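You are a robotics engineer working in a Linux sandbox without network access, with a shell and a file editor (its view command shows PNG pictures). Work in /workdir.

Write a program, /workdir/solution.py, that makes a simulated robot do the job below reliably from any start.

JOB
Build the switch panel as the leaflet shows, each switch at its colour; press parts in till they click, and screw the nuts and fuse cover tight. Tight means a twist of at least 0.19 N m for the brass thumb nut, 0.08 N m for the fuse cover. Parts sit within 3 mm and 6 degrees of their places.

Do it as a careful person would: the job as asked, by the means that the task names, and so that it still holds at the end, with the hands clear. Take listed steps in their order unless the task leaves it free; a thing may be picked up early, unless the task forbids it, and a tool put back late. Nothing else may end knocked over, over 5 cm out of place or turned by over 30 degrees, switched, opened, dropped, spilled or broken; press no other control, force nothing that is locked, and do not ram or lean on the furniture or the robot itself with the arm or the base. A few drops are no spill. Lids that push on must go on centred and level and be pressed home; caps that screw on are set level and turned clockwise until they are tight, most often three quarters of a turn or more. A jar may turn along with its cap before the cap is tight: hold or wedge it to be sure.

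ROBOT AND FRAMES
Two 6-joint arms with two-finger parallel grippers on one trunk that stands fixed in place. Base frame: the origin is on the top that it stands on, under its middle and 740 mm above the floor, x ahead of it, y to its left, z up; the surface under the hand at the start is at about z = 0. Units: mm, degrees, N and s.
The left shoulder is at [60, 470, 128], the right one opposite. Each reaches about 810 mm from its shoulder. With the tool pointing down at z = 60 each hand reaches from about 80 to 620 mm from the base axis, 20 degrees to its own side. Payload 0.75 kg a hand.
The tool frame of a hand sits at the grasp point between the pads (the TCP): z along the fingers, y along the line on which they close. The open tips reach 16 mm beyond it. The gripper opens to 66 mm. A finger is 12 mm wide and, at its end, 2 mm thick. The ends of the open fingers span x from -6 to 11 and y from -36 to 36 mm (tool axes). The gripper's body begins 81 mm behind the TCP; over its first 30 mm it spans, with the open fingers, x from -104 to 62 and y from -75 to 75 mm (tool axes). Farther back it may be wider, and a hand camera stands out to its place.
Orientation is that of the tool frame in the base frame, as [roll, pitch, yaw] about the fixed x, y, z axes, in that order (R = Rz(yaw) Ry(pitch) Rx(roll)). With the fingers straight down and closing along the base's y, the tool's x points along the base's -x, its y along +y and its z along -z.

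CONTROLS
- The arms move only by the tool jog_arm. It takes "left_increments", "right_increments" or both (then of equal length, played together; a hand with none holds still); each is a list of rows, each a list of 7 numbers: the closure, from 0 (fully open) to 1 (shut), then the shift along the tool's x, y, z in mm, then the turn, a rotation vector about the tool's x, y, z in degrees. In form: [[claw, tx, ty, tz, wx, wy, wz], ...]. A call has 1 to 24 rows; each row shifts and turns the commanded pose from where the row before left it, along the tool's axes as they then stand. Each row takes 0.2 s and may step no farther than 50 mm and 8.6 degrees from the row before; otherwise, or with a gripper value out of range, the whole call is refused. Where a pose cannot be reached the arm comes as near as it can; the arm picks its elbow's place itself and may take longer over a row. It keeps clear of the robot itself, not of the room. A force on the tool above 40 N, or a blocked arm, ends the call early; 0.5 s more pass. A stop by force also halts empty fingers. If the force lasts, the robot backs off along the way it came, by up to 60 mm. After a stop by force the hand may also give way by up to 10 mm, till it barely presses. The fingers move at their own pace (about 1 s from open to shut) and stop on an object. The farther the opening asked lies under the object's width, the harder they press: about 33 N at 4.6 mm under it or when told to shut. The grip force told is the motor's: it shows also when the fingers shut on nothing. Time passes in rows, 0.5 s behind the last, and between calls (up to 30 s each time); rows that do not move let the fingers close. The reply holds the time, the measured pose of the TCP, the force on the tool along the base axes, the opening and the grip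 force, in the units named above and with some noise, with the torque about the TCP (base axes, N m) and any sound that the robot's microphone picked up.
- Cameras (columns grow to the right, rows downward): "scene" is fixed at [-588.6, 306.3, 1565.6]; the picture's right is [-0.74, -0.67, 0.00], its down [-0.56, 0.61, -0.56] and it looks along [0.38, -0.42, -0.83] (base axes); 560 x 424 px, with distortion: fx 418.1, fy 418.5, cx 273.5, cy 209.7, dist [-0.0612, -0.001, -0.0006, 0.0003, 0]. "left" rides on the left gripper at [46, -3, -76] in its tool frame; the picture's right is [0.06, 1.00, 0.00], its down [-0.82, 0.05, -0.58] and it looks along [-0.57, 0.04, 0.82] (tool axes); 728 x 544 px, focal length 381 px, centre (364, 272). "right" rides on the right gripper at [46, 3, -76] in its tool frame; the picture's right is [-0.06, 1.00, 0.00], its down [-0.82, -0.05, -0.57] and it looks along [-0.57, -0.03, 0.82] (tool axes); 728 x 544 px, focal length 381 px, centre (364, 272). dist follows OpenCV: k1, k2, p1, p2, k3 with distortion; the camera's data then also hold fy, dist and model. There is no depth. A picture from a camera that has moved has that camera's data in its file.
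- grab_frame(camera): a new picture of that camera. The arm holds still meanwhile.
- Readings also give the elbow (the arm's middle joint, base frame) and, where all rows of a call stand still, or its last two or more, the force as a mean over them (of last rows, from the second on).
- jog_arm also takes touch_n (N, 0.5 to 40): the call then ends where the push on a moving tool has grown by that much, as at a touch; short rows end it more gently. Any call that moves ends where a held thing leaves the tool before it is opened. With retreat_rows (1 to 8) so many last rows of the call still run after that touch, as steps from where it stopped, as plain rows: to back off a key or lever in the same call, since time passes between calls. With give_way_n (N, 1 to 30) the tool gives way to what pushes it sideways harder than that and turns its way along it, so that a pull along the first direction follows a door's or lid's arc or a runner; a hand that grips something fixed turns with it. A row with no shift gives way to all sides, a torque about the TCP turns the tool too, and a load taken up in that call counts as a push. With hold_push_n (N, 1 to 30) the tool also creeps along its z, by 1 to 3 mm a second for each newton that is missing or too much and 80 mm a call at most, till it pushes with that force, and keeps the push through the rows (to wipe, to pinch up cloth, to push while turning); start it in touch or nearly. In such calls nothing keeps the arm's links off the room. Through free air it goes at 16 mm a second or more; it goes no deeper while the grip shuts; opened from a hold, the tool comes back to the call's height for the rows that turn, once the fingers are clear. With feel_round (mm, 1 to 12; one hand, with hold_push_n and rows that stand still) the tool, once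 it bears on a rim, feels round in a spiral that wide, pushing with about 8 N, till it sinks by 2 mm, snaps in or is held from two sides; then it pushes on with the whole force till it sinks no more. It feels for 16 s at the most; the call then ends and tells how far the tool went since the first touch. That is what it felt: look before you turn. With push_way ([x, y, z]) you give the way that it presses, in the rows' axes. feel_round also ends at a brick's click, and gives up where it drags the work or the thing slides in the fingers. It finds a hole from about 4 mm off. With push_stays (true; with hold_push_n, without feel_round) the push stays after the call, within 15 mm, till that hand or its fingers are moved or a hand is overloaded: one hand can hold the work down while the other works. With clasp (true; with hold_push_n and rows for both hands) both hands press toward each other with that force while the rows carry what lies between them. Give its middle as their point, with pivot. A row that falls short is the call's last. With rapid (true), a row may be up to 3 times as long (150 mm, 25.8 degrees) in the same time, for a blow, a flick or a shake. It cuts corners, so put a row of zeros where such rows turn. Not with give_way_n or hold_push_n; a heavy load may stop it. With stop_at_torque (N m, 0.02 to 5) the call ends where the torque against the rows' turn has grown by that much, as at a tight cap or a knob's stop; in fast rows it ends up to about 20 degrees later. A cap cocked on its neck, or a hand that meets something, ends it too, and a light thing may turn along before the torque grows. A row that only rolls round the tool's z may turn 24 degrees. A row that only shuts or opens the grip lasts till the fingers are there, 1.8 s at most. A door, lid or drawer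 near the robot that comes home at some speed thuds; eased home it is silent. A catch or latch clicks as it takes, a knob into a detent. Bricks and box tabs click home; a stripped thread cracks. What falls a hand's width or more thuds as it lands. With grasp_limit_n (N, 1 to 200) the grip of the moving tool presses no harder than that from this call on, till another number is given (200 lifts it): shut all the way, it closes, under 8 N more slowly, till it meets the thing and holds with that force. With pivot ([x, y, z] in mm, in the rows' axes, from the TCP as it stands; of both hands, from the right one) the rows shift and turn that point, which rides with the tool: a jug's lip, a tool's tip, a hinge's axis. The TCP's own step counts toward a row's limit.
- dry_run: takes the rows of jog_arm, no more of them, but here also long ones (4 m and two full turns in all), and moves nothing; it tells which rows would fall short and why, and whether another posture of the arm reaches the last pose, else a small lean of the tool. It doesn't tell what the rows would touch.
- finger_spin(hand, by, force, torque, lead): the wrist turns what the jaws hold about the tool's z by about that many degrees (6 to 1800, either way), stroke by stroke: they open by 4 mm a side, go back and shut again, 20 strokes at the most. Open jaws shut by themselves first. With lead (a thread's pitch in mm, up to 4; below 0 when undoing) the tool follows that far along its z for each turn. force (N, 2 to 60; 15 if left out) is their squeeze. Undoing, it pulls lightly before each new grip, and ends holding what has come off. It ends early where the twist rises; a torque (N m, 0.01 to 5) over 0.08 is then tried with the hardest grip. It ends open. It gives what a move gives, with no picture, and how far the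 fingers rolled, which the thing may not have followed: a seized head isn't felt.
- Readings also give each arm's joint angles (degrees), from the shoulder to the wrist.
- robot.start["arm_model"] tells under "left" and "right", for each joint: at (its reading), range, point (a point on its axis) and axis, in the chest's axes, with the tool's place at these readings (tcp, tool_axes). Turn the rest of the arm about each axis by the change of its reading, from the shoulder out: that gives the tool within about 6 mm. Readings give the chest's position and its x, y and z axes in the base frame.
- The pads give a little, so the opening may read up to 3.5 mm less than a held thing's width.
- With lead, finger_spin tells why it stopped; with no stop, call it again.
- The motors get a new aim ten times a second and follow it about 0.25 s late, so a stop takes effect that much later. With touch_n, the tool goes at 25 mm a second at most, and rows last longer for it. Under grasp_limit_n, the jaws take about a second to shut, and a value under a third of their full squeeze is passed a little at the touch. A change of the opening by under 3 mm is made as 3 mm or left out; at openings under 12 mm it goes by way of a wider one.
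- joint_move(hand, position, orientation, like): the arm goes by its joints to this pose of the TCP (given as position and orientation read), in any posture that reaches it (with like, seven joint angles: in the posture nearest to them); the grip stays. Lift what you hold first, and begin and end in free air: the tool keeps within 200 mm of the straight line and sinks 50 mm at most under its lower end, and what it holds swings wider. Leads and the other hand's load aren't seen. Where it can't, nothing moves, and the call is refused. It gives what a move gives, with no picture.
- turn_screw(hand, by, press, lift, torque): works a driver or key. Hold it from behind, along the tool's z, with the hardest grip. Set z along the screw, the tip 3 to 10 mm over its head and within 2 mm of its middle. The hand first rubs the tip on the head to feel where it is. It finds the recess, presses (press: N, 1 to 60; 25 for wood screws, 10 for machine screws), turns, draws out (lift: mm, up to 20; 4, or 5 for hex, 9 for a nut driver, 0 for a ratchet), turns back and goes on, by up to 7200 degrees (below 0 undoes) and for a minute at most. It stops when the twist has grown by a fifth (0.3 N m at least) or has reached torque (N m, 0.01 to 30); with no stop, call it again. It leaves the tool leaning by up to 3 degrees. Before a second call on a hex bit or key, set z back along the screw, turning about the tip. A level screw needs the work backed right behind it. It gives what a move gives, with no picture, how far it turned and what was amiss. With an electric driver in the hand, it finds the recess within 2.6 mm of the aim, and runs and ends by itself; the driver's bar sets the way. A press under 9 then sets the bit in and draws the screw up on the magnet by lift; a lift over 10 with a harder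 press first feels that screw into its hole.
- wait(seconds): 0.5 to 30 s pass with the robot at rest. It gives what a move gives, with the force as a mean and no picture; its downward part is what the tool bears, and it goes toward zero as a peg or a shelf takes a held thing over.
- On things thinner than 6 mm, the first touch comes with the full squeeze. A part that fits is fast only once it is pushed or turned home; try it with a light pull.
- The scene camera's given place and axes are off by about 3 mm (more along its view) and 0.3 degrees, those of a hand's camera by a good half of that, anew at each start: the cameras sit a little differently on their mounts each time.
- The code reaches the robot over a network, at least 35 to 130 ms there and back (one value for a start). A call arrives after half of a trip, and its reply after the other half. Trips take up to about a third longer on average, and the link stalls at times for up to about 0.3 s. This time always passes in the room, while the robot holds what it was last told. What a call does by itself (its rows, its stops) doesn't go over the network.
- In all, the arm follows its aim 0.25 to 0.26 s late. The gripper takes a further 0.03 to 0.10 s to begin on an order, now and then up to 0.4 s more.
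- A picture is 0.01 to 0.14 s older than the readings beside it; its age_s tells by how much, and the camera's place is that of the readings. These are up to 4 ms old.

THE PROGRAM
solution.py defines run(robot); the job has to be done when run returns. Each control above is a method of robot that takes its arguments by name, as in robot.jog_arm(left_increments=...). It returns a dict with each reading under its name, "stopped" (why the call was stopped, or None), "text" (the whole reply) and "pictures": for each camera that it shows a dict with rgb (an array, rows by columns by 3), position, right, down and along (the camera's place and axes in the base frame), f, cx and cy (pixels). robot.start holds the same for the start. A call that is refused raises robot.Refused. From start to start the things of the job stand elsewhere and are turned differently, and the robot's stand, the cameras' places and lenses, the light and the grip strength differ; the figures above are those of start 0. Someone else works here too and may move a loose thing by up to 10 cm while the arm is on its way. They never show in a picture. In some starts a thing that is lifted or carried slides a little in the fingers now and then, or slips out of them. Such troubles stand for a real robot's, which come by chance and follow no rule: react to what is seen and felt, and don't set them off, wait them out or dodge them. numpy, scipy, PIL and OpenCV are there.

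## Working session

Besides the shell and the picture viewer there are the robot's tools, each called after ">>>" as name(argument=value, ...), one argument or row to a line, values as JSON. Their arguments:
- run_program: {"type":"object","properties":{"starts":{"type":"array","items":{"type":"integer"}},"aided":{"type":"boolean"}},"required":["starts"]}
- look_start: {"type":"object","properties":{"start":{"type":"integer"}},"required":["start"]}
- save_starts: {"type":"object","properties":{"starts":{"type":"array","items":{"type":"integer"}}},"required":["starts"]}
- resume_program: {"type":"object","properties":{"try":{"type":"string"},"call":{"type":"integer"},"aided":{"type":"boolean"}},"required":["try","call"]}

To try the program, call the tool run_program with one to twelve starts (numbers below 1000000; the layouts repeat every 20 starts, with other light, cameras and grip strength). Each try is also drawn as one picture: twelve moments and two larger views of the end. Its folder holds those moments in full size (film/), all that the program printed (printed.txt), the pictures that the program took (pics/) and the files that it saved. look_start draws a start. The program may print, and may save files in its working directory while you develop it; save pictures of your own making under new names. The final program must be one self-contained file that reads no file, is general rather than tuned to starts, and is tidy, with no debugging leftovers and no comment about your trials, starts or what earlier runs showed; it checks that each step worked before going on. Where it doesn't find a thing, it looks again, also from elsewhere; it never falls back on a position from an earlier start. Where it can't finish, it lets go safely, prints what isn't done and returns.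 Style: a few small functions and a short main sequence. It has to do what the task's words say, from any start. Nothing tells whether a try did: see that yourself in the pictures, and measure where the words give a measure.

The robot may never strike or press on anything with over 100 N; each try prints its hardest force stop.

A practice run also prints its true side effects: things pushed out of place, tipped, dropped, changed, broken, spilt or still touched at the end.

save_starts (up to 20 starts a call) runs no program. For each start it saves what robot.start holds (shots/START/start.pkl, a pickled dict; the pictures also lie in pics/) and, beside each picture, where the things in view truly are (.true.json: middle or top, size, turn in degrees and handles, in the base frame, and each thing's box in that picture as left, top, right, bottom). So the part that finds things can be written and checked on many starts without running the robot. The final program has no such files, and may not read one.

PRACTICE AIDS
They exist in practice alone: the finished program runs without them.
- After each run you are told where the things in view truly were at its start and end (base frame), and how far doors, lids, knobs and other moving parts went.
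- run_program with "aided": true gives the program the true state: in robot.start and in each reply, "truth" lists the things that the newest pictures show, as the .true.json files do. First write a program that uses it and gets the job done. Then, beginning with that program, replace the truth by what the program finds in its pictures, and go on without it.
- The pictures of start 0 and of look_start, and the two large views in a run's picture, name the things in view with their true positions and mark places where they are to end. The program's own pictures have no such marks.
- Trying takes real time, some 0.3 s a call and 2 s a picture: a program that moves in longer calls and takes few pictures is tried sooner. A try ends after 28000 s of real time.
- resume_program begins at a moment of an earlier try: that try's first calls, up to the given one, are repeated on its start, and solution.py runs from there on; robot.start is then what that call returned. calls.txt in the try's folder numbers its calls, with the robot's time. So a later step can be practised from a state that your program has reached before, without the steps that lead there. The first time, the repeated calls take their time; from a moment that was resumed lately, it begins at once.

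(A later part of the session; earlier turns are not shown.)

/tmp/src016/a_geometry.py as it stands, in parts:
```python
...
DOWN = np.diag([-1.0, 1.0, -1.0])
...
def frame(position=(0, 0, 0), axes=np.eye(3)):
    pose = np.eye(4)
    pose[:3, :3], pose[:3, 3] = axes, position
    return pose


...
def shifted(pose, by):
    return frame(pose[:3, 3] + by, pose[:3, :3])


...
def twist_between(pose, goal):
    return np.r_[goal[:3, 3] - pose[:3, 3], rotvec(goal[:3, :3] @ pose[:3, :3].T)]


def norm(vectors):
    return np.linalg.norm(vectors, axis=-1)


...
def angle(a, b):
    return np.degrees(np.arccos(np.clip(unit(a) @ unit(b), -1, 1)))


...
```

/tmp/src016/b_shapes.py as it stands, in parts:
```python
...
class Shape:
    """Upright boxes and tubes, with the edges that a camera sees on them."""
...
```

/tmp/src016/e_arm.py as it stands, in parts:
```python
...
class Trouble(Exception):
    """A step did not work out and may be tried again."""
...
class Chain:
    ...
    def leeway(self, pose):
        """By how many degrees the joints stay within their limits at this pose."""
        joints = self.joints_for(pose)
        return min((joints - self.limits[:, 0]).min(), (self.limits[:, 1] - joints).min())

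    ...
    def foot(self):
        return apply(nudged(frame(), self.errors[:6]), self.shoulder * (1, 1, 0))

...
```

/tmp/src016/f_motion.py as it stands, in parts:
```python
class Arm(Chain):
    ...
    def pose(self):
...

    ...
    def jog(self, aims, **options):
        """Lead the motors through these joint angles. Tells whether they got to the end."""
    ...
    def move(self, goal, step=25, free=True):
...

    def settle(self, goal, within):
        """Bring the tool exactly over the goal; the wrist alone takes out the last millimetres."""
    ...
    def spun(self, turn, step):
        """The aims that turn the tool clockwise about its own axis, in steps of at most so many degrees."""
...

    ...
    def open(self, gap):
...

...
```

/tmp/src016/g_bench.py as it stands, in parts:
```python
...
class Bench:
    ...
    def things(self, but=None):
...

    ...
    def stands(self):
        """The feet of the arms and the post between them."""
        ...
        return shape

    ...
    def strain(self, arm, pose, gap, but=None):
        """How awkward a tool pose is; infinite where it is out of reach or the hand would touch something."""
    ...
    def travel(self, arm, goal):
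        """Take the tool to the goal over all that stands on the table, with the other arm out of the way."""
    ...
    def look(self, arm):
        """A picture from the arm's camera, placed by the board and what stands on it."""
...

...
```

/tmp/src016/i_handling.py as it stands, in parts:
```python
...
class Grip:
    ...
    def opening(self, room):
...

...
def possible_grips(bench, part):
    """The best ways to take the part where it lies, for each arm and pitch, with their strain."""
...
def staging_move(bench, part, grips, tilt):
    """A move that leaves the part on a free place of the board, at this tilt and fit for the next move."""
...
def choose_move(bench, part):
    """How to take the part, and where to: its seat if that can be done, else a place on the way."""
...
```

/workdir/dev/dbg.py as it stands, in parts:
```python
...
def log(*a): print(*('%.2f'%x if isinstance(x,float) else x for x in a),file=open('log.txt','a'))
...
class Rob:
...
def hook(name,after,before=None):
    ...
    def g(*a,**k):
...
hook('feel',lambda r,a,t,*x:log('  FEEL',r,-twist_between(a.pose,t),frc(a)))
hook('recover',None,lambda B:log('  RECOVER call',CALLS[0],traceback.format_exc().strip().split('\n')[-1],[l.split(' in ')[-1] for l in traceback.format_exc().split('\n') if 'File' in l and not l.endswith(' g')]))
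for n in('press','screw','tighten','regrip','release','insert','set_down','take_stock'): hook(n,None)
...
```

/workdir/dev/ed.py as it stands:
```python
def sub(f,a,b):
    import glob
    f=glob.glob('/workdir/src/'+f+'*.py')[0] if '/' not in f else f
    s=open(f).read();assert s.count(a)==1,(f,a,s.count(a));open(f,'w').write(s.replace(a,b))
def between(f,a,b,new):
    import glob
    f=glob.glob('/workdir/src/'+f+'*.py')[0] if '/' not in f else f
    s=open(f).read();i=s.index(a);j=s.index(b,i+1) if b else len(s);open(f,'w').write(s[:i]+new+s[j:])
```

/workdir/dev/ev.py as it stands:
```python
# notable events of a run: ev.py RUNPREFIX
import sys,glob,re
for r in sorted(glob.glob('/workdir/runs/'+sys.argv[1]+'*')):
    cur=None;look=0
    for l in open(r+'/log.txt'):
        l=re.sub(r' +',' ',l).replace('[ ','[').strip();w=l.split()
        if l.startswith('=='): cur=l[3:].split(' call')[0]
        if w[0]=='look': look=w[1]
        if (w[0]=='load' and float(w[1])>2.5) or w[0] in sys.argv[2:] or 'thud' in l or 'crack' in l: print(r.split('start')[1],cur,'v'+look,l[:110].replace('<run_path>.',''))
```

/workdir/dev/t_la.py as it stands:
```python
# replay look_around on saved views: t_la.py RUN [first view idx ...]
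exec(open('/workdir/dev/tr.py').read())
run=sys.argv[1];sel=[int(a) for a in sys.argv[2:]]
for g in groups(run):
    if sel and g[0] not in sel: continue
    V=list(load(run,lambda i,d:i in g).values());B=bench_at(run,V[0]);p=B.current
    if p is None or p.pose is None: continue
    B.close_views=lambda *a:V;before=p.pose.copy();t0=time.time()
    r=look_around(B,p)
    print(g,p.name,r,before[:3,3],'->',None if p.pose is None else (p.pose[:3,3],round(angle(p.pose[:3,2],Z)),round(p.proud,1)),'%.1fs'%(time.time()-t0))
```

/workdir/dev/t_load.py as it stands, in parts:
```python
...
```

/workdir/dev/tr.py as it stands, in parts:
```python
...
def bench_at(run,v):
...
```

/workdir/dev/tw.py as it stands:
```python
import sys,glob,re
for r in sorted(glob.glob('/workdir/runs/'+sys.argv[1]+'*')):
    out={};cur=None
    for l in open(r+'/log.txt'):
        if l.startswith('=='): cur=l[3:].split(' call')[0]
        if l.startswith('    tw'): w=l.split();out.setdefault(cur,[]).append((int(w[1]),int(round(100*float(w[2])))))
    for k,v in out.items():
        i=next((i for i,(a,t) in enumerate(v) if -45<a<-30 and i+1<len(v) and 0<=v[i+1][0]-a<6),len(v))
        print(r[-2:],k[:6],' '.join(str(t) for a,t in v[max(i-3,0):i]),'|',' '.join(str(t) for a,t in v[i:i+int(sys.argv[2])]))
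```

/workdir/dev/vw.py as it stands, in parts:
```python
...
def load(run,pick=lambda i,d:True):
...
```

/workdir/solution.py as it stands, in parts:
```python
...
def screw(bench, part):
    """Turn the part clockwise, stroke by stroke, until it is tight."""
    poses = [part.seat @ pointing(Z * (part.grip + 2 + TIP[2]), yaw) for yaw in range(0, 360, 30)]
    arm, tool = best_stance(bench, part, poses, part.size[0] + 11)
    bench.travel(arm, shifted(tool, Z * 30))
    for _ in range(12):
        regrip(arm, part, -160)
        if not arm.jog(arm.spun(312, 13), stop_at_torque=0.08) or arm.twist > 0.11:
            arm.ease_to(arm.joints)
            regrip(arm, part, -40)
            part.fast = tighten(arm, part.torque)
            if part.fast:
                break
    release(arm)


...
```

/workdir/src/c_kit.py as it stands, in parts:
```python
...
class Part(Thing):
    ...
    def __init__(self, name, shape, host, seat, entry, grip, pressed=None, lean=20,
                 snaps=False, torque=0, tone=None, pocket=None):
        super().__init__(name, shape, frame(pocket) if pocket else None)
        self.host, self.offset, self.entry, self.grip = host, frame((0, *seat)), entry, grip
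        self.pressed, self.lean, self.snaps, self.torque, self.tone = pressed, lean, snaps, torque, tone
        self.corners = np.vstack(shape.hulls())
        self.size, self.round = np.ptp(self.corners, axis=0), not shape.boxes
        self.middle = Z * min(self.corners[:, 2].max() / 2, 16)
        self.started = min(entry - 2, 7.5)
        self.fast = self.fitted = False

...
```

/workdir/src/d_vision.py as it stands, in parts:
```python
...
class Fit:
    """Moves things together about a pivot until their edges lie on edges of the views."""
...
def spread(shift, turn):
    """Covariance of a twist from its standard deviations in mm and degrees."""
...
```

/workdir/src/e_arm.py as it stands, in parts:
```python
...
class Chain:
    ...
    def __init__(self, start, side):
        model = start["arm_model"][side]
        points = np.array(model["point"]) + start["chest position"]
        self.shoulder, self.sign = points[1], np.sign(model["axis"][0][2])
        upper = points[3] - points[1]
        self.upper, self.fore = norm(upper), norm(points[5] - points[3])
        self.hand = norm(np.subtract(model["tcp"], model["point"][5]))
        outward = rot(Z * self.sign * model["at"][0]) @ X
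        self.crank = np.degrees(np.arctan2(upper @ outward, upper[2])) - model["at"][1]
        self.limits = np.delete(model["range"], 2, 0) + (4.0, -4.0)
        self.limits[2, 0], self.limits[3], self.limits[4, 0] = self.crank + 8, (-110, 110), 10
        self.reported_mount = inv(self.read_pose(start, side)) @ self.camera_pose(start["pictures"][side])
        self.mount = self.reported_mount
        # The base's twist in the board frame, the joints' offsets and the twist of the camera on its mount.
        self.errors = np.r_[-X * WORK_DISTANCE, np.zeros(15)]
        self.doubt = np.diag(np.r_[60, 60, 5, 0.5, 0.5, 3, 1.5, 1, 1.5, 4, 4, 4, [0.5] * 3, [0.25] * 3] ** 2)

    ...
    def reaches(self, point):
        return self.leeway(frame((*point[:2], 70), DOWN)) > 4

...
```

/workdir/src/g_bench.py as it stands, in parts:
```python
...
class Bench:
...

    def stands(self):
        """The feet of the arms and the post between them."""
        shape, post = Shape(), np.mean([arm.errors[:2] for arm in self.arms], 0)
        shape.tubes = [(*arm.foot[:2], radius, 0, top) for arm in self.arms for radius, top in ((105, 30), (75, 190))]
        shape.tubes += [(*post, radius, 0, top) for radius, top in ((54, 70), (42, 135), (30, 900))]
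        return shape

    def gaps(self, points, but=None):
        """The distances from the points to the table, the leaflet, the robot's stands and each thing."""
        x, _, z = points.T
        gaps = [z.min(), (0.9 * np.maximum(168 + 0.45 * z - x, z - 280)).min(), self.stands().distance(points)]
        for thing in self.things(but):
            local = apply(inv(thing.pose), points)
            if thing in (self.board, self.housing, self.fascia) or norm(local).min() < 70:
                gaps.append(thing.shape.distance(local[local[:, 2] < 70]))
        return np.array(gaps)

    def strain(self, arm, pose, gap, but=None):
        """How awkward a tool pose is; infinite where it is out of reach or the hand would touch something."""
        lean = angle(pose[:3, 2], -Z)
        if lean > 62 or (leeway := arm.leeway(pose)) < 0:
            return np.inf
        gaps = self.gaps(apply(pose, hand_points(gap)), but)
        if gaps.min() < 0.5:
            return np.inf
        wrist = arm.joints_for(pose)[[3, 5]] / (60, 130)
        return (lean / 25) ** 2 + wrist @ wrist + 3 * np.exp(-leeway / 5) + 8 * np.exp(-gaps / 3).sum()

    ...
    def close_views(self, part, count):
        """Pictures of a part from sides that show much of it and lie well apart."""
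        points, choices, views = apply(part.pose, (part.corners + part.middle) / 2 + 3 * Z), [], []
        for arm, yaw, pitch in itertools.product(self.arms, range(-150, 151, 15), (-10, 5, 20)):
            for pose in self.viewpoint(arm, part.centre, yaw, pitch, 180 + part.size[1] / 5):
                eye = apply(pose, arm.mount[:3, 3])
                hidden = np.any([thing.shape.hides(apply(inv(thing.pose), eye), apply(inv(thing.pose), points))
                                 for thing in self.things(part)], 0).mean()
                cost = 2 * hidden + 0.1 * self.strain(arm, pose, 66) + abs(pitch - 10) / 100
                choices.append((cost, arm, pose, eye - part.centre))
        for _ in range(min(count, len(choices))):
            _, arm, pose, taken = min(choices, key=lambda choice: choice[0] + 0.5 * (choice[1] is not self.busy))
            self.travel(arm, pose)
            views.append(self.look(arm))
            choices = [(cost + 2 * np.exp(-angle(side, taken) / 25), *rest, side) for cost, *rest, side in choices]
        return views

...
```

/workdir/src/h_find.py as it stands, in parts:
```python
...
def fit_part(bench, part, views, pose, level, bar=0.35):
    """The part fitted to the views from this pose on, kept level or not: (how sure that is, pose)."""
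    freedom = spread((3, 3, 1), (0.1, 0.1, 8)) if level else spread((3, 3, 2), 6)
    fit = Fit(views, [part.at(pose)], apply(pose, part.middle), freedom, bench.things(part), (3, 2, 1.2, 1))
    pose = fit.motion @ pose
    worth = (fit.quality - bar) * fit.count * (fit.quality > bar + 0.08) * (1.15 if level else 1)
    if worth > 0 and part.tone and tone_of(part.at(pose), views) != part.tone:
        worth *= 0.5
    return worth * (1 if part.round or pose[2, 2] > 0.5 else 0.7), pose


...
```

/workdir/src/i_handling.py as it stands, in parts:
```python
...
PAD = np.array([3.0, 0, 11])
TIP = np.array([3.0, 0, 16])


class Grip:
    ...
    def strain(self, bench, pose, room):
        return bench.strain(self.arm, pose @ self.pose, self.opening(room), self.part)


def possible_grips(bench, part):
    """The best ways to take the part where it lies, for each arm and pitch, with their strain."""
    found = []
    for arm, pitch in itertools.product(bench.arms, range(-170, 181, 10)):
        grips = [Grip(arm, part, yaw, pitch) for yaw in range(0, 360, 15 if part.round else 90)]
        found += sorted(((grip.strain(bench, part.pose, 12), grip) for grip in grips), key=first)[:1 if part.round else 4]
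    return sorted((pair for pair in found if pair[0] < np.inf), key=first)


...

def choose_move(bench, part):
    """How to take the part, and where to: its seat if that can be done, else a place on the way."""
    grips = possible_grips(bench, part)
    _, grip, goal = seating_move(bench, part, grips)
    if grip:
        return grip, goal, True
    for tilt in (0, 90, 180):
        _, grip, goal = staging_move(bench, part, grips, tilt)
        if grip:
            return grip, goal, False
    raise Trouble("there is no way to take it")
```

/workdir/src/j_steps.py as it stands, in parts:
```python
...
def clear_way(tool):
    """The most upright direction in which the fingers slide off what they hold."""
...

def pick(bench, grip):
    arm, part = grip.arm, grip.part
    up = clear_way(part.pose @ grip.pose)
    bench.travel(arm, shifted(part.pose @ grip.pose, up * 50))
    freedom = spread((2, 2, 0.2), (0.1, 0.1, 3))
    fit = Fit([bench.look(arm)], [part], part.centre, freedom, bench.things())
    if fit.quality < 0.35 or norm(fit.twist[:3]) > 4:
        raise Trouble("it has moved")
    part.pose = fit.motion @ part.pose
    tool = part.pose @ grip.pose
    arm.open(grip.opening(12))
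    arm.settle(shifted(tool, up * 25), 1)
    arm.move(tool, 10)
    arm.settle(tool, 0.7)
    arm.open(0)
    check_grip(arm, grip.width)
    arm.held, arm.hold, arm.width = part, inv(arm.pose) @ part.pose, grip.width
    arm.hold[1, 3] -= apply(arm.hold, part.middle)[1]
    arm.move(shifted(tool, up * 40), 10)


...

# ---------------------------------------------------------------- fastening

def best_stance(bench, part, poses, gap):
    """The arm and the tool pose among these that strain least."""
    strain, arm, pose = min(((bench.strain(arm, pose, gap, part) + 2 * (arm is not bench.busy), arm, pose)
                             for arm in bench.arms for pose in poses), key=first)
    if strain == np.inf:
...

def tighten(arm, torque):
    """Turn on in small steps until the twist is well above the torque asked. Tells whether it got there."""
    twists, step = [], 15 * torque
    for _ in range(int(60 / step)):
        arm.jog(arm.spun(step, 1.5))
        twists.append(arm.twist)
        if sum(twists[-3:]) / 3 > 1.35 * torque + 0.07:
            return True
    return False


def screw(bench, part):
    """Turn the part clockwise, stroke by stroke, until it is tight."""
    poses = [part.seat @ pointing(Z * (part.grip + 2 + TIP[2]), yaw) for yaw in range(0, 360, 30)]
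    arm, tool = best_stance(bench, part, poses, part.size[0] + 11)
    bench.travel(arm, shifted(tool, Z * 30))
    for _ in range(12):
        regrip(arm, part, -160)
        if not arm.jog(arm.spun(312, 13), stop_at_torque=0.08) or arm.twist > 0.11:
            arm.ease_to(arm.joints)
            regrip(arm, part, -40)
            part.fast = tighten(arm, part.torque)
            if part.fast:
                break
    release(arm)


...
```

View /workdir/pics/m.png

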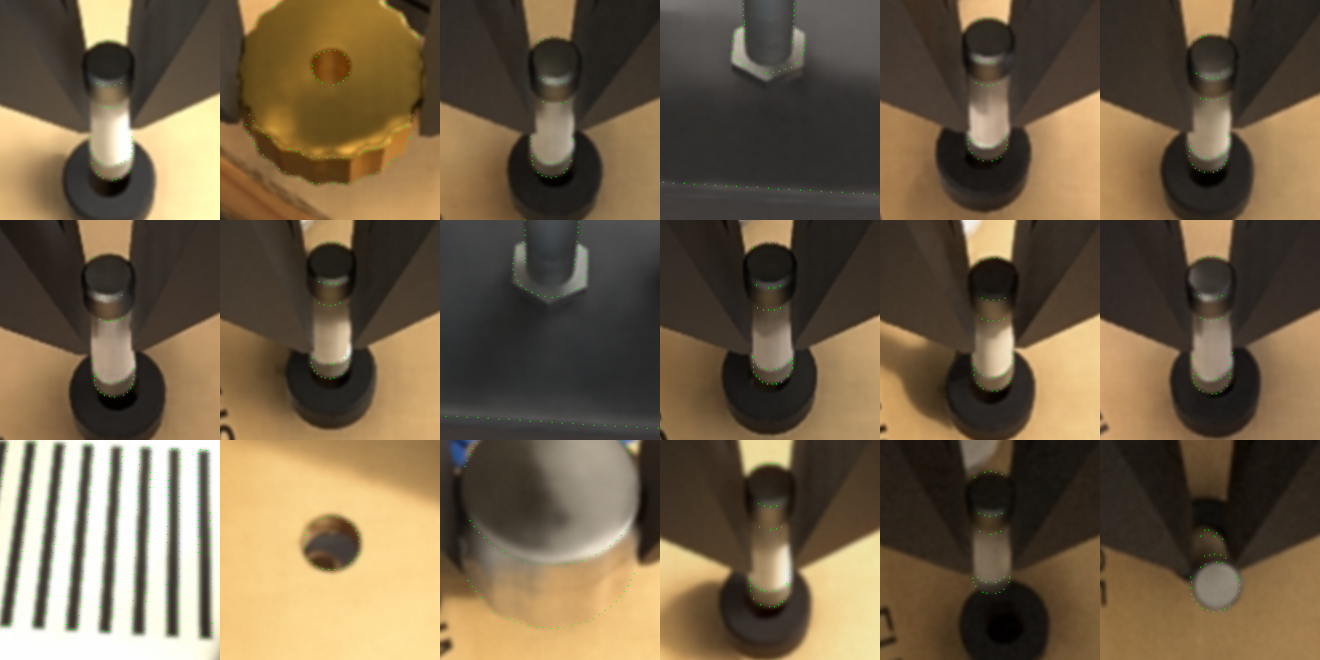

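```bash
cd /workdir && cat > /tmp/e6.py <<'EOF'
exec(open('/workdir/dev/ed.py').read())
sub('e_','self.crank + 8,','self.crank + 23,')
sub('e_','self.leeway(frame((*point[:2], 70), DOWN)) > 4','self.leeway(frame((*point[:2], 85), DOWN)) > 0')
sub('g_','((105, 30), (75, 190))]','((105, 30), (75, 90), (105, 190))]')
between('g_','    def stands','    def gaps','''    def stands(self):
        """The feet of the arms, with the room that the robot keeps around them, and the post between them."""
        shape, post = Shape(), np.mean([arm.errors[:2] for arm in self.arms], 0)
        shape.tubes = [(*arm.foot[:2], 107, 0, 190) for arm in self.arms]
        shape.tubes += [(*post, radius, 0, top) for radius, top in ((54, 70), (42, 135), (30, 900))]
        return shape

''')
sub('g_','''    def strain(self, arm, pose, gap, but=None):
        """How awkward a tool pose is; infinite where it is out of reach or the hand would touch something."""
        lean = angle(pose[:3, 2], -Z)
        if lean > 62 or (leeway := arm.leeway(pose)) < 0:''','''    def strain(self, arm, pose, gap, but=None, hover=50):
        """How awkward a tool pose is; infinite where it cannot be reached from above or the hand would touch something."""
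        lean = angle(pose[:3, 2], -Z)
        if lean > 62 or (leeway := arm.leeway(pose)) < 0 or arm.leeway(shifted(pose, Z * hover)) < 0:''')
sub('g_','self.strain(arm, pose, 66) +','self.strain(arm, pose, 66, hover=0) +')
sub('h_','''    return worth * (1 if part.round or pose[2, 2] > 0.5 else 0.7), pose''','''    unlikely = not level and pose[2, 2] > 0.99 if part.round else pose[2, 2] < 0.5
    return worth * (0.7 if unlikely else 1), pose''')
sub('c_','self.fast = self.fitted = False','self.fast, self.fitted, self.failed_grips = False, False, []')
sub('i_','''        found += sorted(((grip.strain(bench, part.pose, 12), grip) for grip in grips), key=first)[:1 if part.round else 4]
''','''        strains = [grip.strain(bench, part.pose, 12) + 5 * grip.failures() for grip in grips]
        found += sorted(zip(strains, grips), key=first)[:1 if part.round else 4]
''')
sub('i_','''self.opening(room), self.part)
''','''self.opening(room), self.part)

    def failures(self):
        """How often a grip like this one has failed where the part lies."""
        tool = self.part.pose @ self.pose
        return sum(norm(twist_between(tool, failed)) < 18 for failed in self.part.failed_grips)
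''')
between('i_','def choose_move',None,'''def choose_move(bench, part):
    """How to take the part, and where to: its seat if that can well be done, else a place on the way."""
    grips = possible_grips(bench, part)
    direct, grip, goal = seating_move(bench, part, grips)
    for tilt in (0, 90, 180) if direct == np.inf else (0,) if direct > DETOUR else ():
        strain, *move = staging_move(bench, part, grips, tilt)
        if strain + DETOUR < direct:
            return *move, False
    if not grip:
        raise Trouble("there is no way to take it")
    return grip, goal, True
''')
sub('i_','''TIP = np.array([3.0, 0, 16])
''','''TIP = np.array([3.0, 0, 16])
DETOUR = 15
''')
between('j_','def pick','    arm.open(0)','''def pick(bench, grip):
    """Come down on the part, checking on the way that it is still there, and lift it."""
    arm, part = grip.arm, grip.part
    up = clear_way(part.pose @ grip.pose)
    bench.travel(arm, shifted(part.pose @ grip.pose, up * 50))
    arm.open(grip.opening(12))
    for height in (22, 0):
        fit = Fit([bench.look(arm)], [part], part.centre, spread((2, 2, 0.2), (0.1, 0.1, 3)), bench.things())
        if fit.quality < 0.3 or norm(fit.twist[:3]) > 4:
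            raise Trouble("it has moved")
        part.pose = fit.motion @ part.pose
        tool = part.pose @ grip.pose
        arm.move(shifted(tool, up * height), 10)
        if arm.load < 14:
            arm.settle(shifted(tool, up * height), 0.7)
        if arm.load > 14 or norm(arm.pose[:3, 3] - tool[:3, 3] - up * height) > 4.5:
            part.failed_grips.append(tool)
            raise Trouble("the hand does not get at it")
''')
between('j_','def tighten','def screw','''def tighten(arm, torque):
    """Turn on in small steps until the twist is well above the torque asked, or the fingers slip above it."""
    twists, step = [], 15 * torque
    for _ in range(int(60 / step)):
        arm.jog(arm.spun(step, 1.5))
        twists.append(arm.twist - WRIST_FRICTION)
        held = sum(twists[-5:-1]) / 4
        if sum(twists[-3:]) / 3 > 1.35 * torque or held > max(torque, twists[-1]):
            return True
    return False


''')
sub('j_','''fastening

def best''','''fastening

WRIST_FRICTION = 0.07


def best''')
EOF
python /tmp/e6.py; ./mk; grep -n "stands()" src/*; cat > dev/t_plan2.py <<'EOF'
# offline plans from the first stock-taking of runs: t_plan2.py RUNPREFIX...
exec(open('/workdir/dev/tr.py').read())
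_sm=seating_move;S=[0]
def seating_move(*a): r=_sm(*a);S[0]=r[0];return r
for r in sorted(sum((glob.glob('/workdir/runs/'+a+'*') for a in sys.argv[1:]),[])):
    run=r.split('/')[-1];D=pickle.load(open(r+'/views.pkl','rb'));i=next(i for i,d in enumerate(D) if d['current'])
    B=bench_at(run,load(run,lambda k,d:k==i)[i]);t0=time.time();out=[]
    for p in B.parts:
        s=''
        for k in range(5):
            try: g,goal,fin=choose_move(B,p)
            except Trouble: s+='NOWAY';break
            s+='%s%d%s '%(g.arm.side[0],g.pitch,'(%.0f)'%S[0] if fin else '>%d,%d'%tuple(goal[:2,3]));p.pose=goal
            if fin: break
        p.pose=p.seat
        if 'switch' not in p.name or '>' in s: out.append(p.name.split()[-1][:3]+':'+s.strip())
    print(run[-2:],'%.0fs'%(time.time()-t0),*out)
EOF
python dev/t_plan2.py 016
```

```text
src/g_bench.py:50:        gaps = [z.min(), (0.9 * np.maximum(168 + 0.45 * z - x, z - 280)).min(), self.stands().distance(points)]
src/h_find.py:20:    fixtures += [hull.clip(None, (1e3, 1e3, 130)) for hull in bench.stands().hulls()]
t0 8s blo:r-10(5) dim:l0(1) dri:l0(3) fas:l-10(3) nut:r-30>80,60 l0(4) nut:r0(4) kno:r0(3) out:r0(6) fus:r0(5) cov:r0(2)
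42 9s blo:r0(3) dim:l-10(3) dri:l0(7) fas:l0(2) nut:l0(4) nut:r0(4) kno:r0(2) out:r0(6) fus:r0(5) cov:r50>-25,-300 r0(2)
43 14s blo:r0(3) dim:l-10(3) dri:l0(2) fas:l0(2) nut:r0>20,-20 l0(4) nut:r0(4) kno:r130>5,-300 r50>5,-300 r0(2) out:r0(6) fus:r0(5) cov:r0(2)
44 11s blo:r30>-25,-280 r0(3) dim:l-10>50,240 l0(2) dri:l-10(4) fas:l-10(3) nut:r-10>-130,20 l0(4) nut:r0(4) kno:r0(3) out:r0(6) fus:r0(5) cov:r0(3)
46 11s blo:r0(4) dim:l-10(4) dri:l0(3) fas:r0(2) nut:r-140>20,-260 r-40>5,40 l0(4) nut:r0(11) kno:r0(3) out:r0(6) fus:r0(5) cov:r0(2)
48 9s blo:r50>-10,-300 r0(4) dim:l-10(3) dri:l0(2) fas:l0(2) nut:l0(3) nut:r0(4) kno:r0(3) out:r0(6) fus:r0(5) cov:r0(2)
49 10s blo:r0(3) dim:l0(3) dri:l10>65,260 l0(3) fas:r0(2) nut:r10>50,-40 l0(4) nut:r0(3) kno:r0(3) out:r0(6) fus:r0(5) cov:r0(2)
51 17s blo:r10>-25,-280 r0(4) dim:l0(1) dri:l-10(5) fas:r0(2) nut:r-10>80,-20 l0(4) nut:r0(4) kno:r0(3) out:r0(6) fus:r0(5) cov:r130>-40,-280 r50>-10,-300 r0(2)
52 9s blo:r-20(11) dim:l-10(3) dri:l0(3) fas:r-10(3) nut:l-20>80,180 l0(3) nut:r0(4) kno:r-10(5) out:r0(6) fus:r0(5) cov:r0(2)
54 10s blo:r30>80,-260 r0(4) dim:l0(3) dri:l0(3) fas:l-10(3) nut:r0>5,-20 l0(4) nut:r0(4) kno:r0(2) out:r0(6) fus:r0(5) cov:r0(2)
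57 12s blo:r0(3) dim:l0(1) dri:l0(3) fas:r0(2) nut:r-10>80,60 l0(4) nut:r0(5) kno:r40>5,-300 r0(2) out:r0(6) fus:r0(5) cov:r-50>35,-240 r0(2)
58 9s blo:r10(10) dim:l20(12) dri:l0(3) fas:l0(2) nut:l20>35,240 l0(3) nut:r0(4) kno:r0(3) out:r0(6) fus:r0(5) cov:r0(2)
```

```bash
cd /workdir && cat > /tmp/e7.py <<'EOF'
exec(open('/workdir/dev/ed.py').read())
between('g_','    def stands','    def gaps','''    def stands(self, room=0):
        """The feet of the arms, with some room around them, and the post between them."""
        shape, post = Shape(), np.mean([arm.errors[:2] for arm in self.arms], 0)
        shape.tubes = [(*arm.foot[:2], radius, 0, top) for arm in self.arms for radius, top in ((105, 30), (75 + room, 190))]
        shape.tubes += [(*post, radius, 0, top) for radius, top in ((54, 70), (42, 135), (30, 900))]
        return shape

''')
sub('g_','self.stands().distance','self.stands(32).distance')
between('j_','def tighten','def screw','''def tighten(arm, torque):
    """Turn on in small steps until the twist is well above the torque asked, or the fingers slip above it."""
    twists, peak, step = [], 0, 15 * torque
    for _ in range(int(60 / step)):
        arm.jog(arm.spun(step, 1.5))
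        twists.append(arm.twist - WRIST_FRICTION)
        peak = max(peak, sum(twists[-4:]) / 4)
        if sum(twists[-3:]) / 3 > torque + 0.06 or peak > max(torque, twists[-1] + 0.08):
            return True
    return peak > torque


''')
sub('j_','or arm.twist > 0.11','or arm.twist > WRIST_FRICTION + 0.05')
sub('/workdir/dev/dbg.py',"hook('recover',None,lambda B:log('  RECOVER call',CALLS[0],","hook('recover',None,lambda B:log('  RECOVER call',CALLS[0],B.busy and (B.busy.pose[:3,3],B.busy.gap,B.busy.load),")
EOF
python /tmp/e7.py; ./mk; sed -n '/^def pick/,/^def sight_panel/p;/^def line_up/,/^def insert/p' solution.py
```

```text
def pick(bench, grip):
    """Come down on the part, checking on the way that it is still there, and lift it."""
    arm, part = grip.arm, grip.part
    up = clear_way(part.pose @ grip.pose)
    bench.travel(arm, shifted(part.pose @ grip.pose, up * 50))
    arm.open(grip.opening(12))
    for height in (22, 0):
        fit = Fit([bench.look(arm)], [part], part.centre, spread((2, 2, 0.2), (0.1, 0.1, 3)), bench.things())
        if fit.quality < 0.3 or norm(fit.twist[:3]) > 4:
            raise Trouble("it has moved")
        part.pose = fit.motion @ part.pose
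        tool = part.pose @ grip.pose
        arm.move(shifted(tool, up * height), 10)
        if arm.load < 14:
            arm.settle(shifted(tool, up * height), 0.7)
        if arm.load > 14 or norm(arm.pose[:3, 3] - tool[:3, 3] - up * height) > 4.5:
            part.failed_grips.append(tool)
            raise Trouble("the hand does not get at it")
    arm.open(0)
    check_grip(arm, grip.width)
    arm.held, arm.hold, arm.width = part, inv(arm.pose) @ part.pose, grip.width
    arm.hold[1, 3] -= apply(arm.hold, part.middle)[1]
    arm.move(shifted(tool, up * 40), 10)


def sight_load(arm, views):
    """Measure how the held part sits in the fingers; behind it, the views show different things."""
    check_grip(arm, arm.width)
    load, views = [arm.held.at(arm.hold)], [copy.copy(view) for view in views]
    for view in views:
        view.camera, view.free = nudged(arm.mount, arm.errors[12:]), view.between_fingers
    firm, sliding = spread((1, 0.5, 1), (0.5, 1.5, 0.5)), spread((1.5, 0.5, 4), (1, 6, 1))
    near = Fit(views, load, PAD, firm)
    slid = max((Fit(views, load, PAD, sliding, (), (2, 1.2), wide_fit(view, load, PAD, sliding, ()).twist)
                for view in views), key=lambda fit: fit.evidence)
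    fit = slid if slid.evidence > 1.15 * near.evidence + 5 and slid.quality > near.quality else near
    arm.hold = fit.motion @ arm.hold
    return norm(fit.twist[:3]) + norm(fit.twist[3:]) / 3


def sight_panel(bench, arm, view):
def line_up(bench, arm, turn, height):
    """Hold the part exactly over its seat at that height, and give the tool's pose with the part seated."""
    part, views = arm.held, []
    for above in (21, 12, 2, 12, 2):
        arm.settle(shifted(part.seat @ turn, Z * (height + above)) @ inv(arm.hold), 1 + above / 12)
        views.append(bench.look(arm))
        if views[1:]:
            change = sight_load(arm, views[-2:])
            sight_panel(bench, arm, views[-1])
            if above == 2 and change < 1.5:
                break
    tool = part.seat @ turn @ inv(arm.hold)
    arm.settle(shifted(tool, Z * height), 0.4)
    return tool


def insert(bench, arm, goal):
```

```bash
cd /workdir && cat > /tmp/e8.py <<'EOF'
exec(open('/workdir/dev/ed.py').read())
sub('j_','''            part.failed_grips.append(tool)
''','')
sub('j_','''    up = clear_way(part.pose @ grip.pose)
    bench.travel(arm, shifted(part.pose @ grip.pose, up * 50))
''','''    tool = part.pose @ grip.pose
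    up = clear_way(tool)
    part.tried_grips.append(tool)
    bench.travel(arm, shifted(tool, up * 50))
''')
sub('c_','failed_grips','tried_grips')
sub('i_','''    def failures(self):
        """How often a grip like this one has failed where the part lies."""''','''    def tries(self):
        """How often a grip like this one has been tried where the part still lies."""''')
sub('i_','(tool, failed)) < 18 for failed in self.part.failed_grips','(tool, tried)) < 18 for tried in self.part.tried_grips')
sub('i_','5 * grip.failures()','4 * grip.tries()')
EOF
python /tmp/e8.py; ./mk; python dev/t_plan2.py 016_start52
```

```text
52 10s blo:r-20(11) dim:l-10(3) dri:l0(3) fas:r-10(3) nut:l-20>80,180 l0(3) nut:r0(4) kno:r-10(5) out:r0(6) fus:r0(5) cov:r0(2)
```

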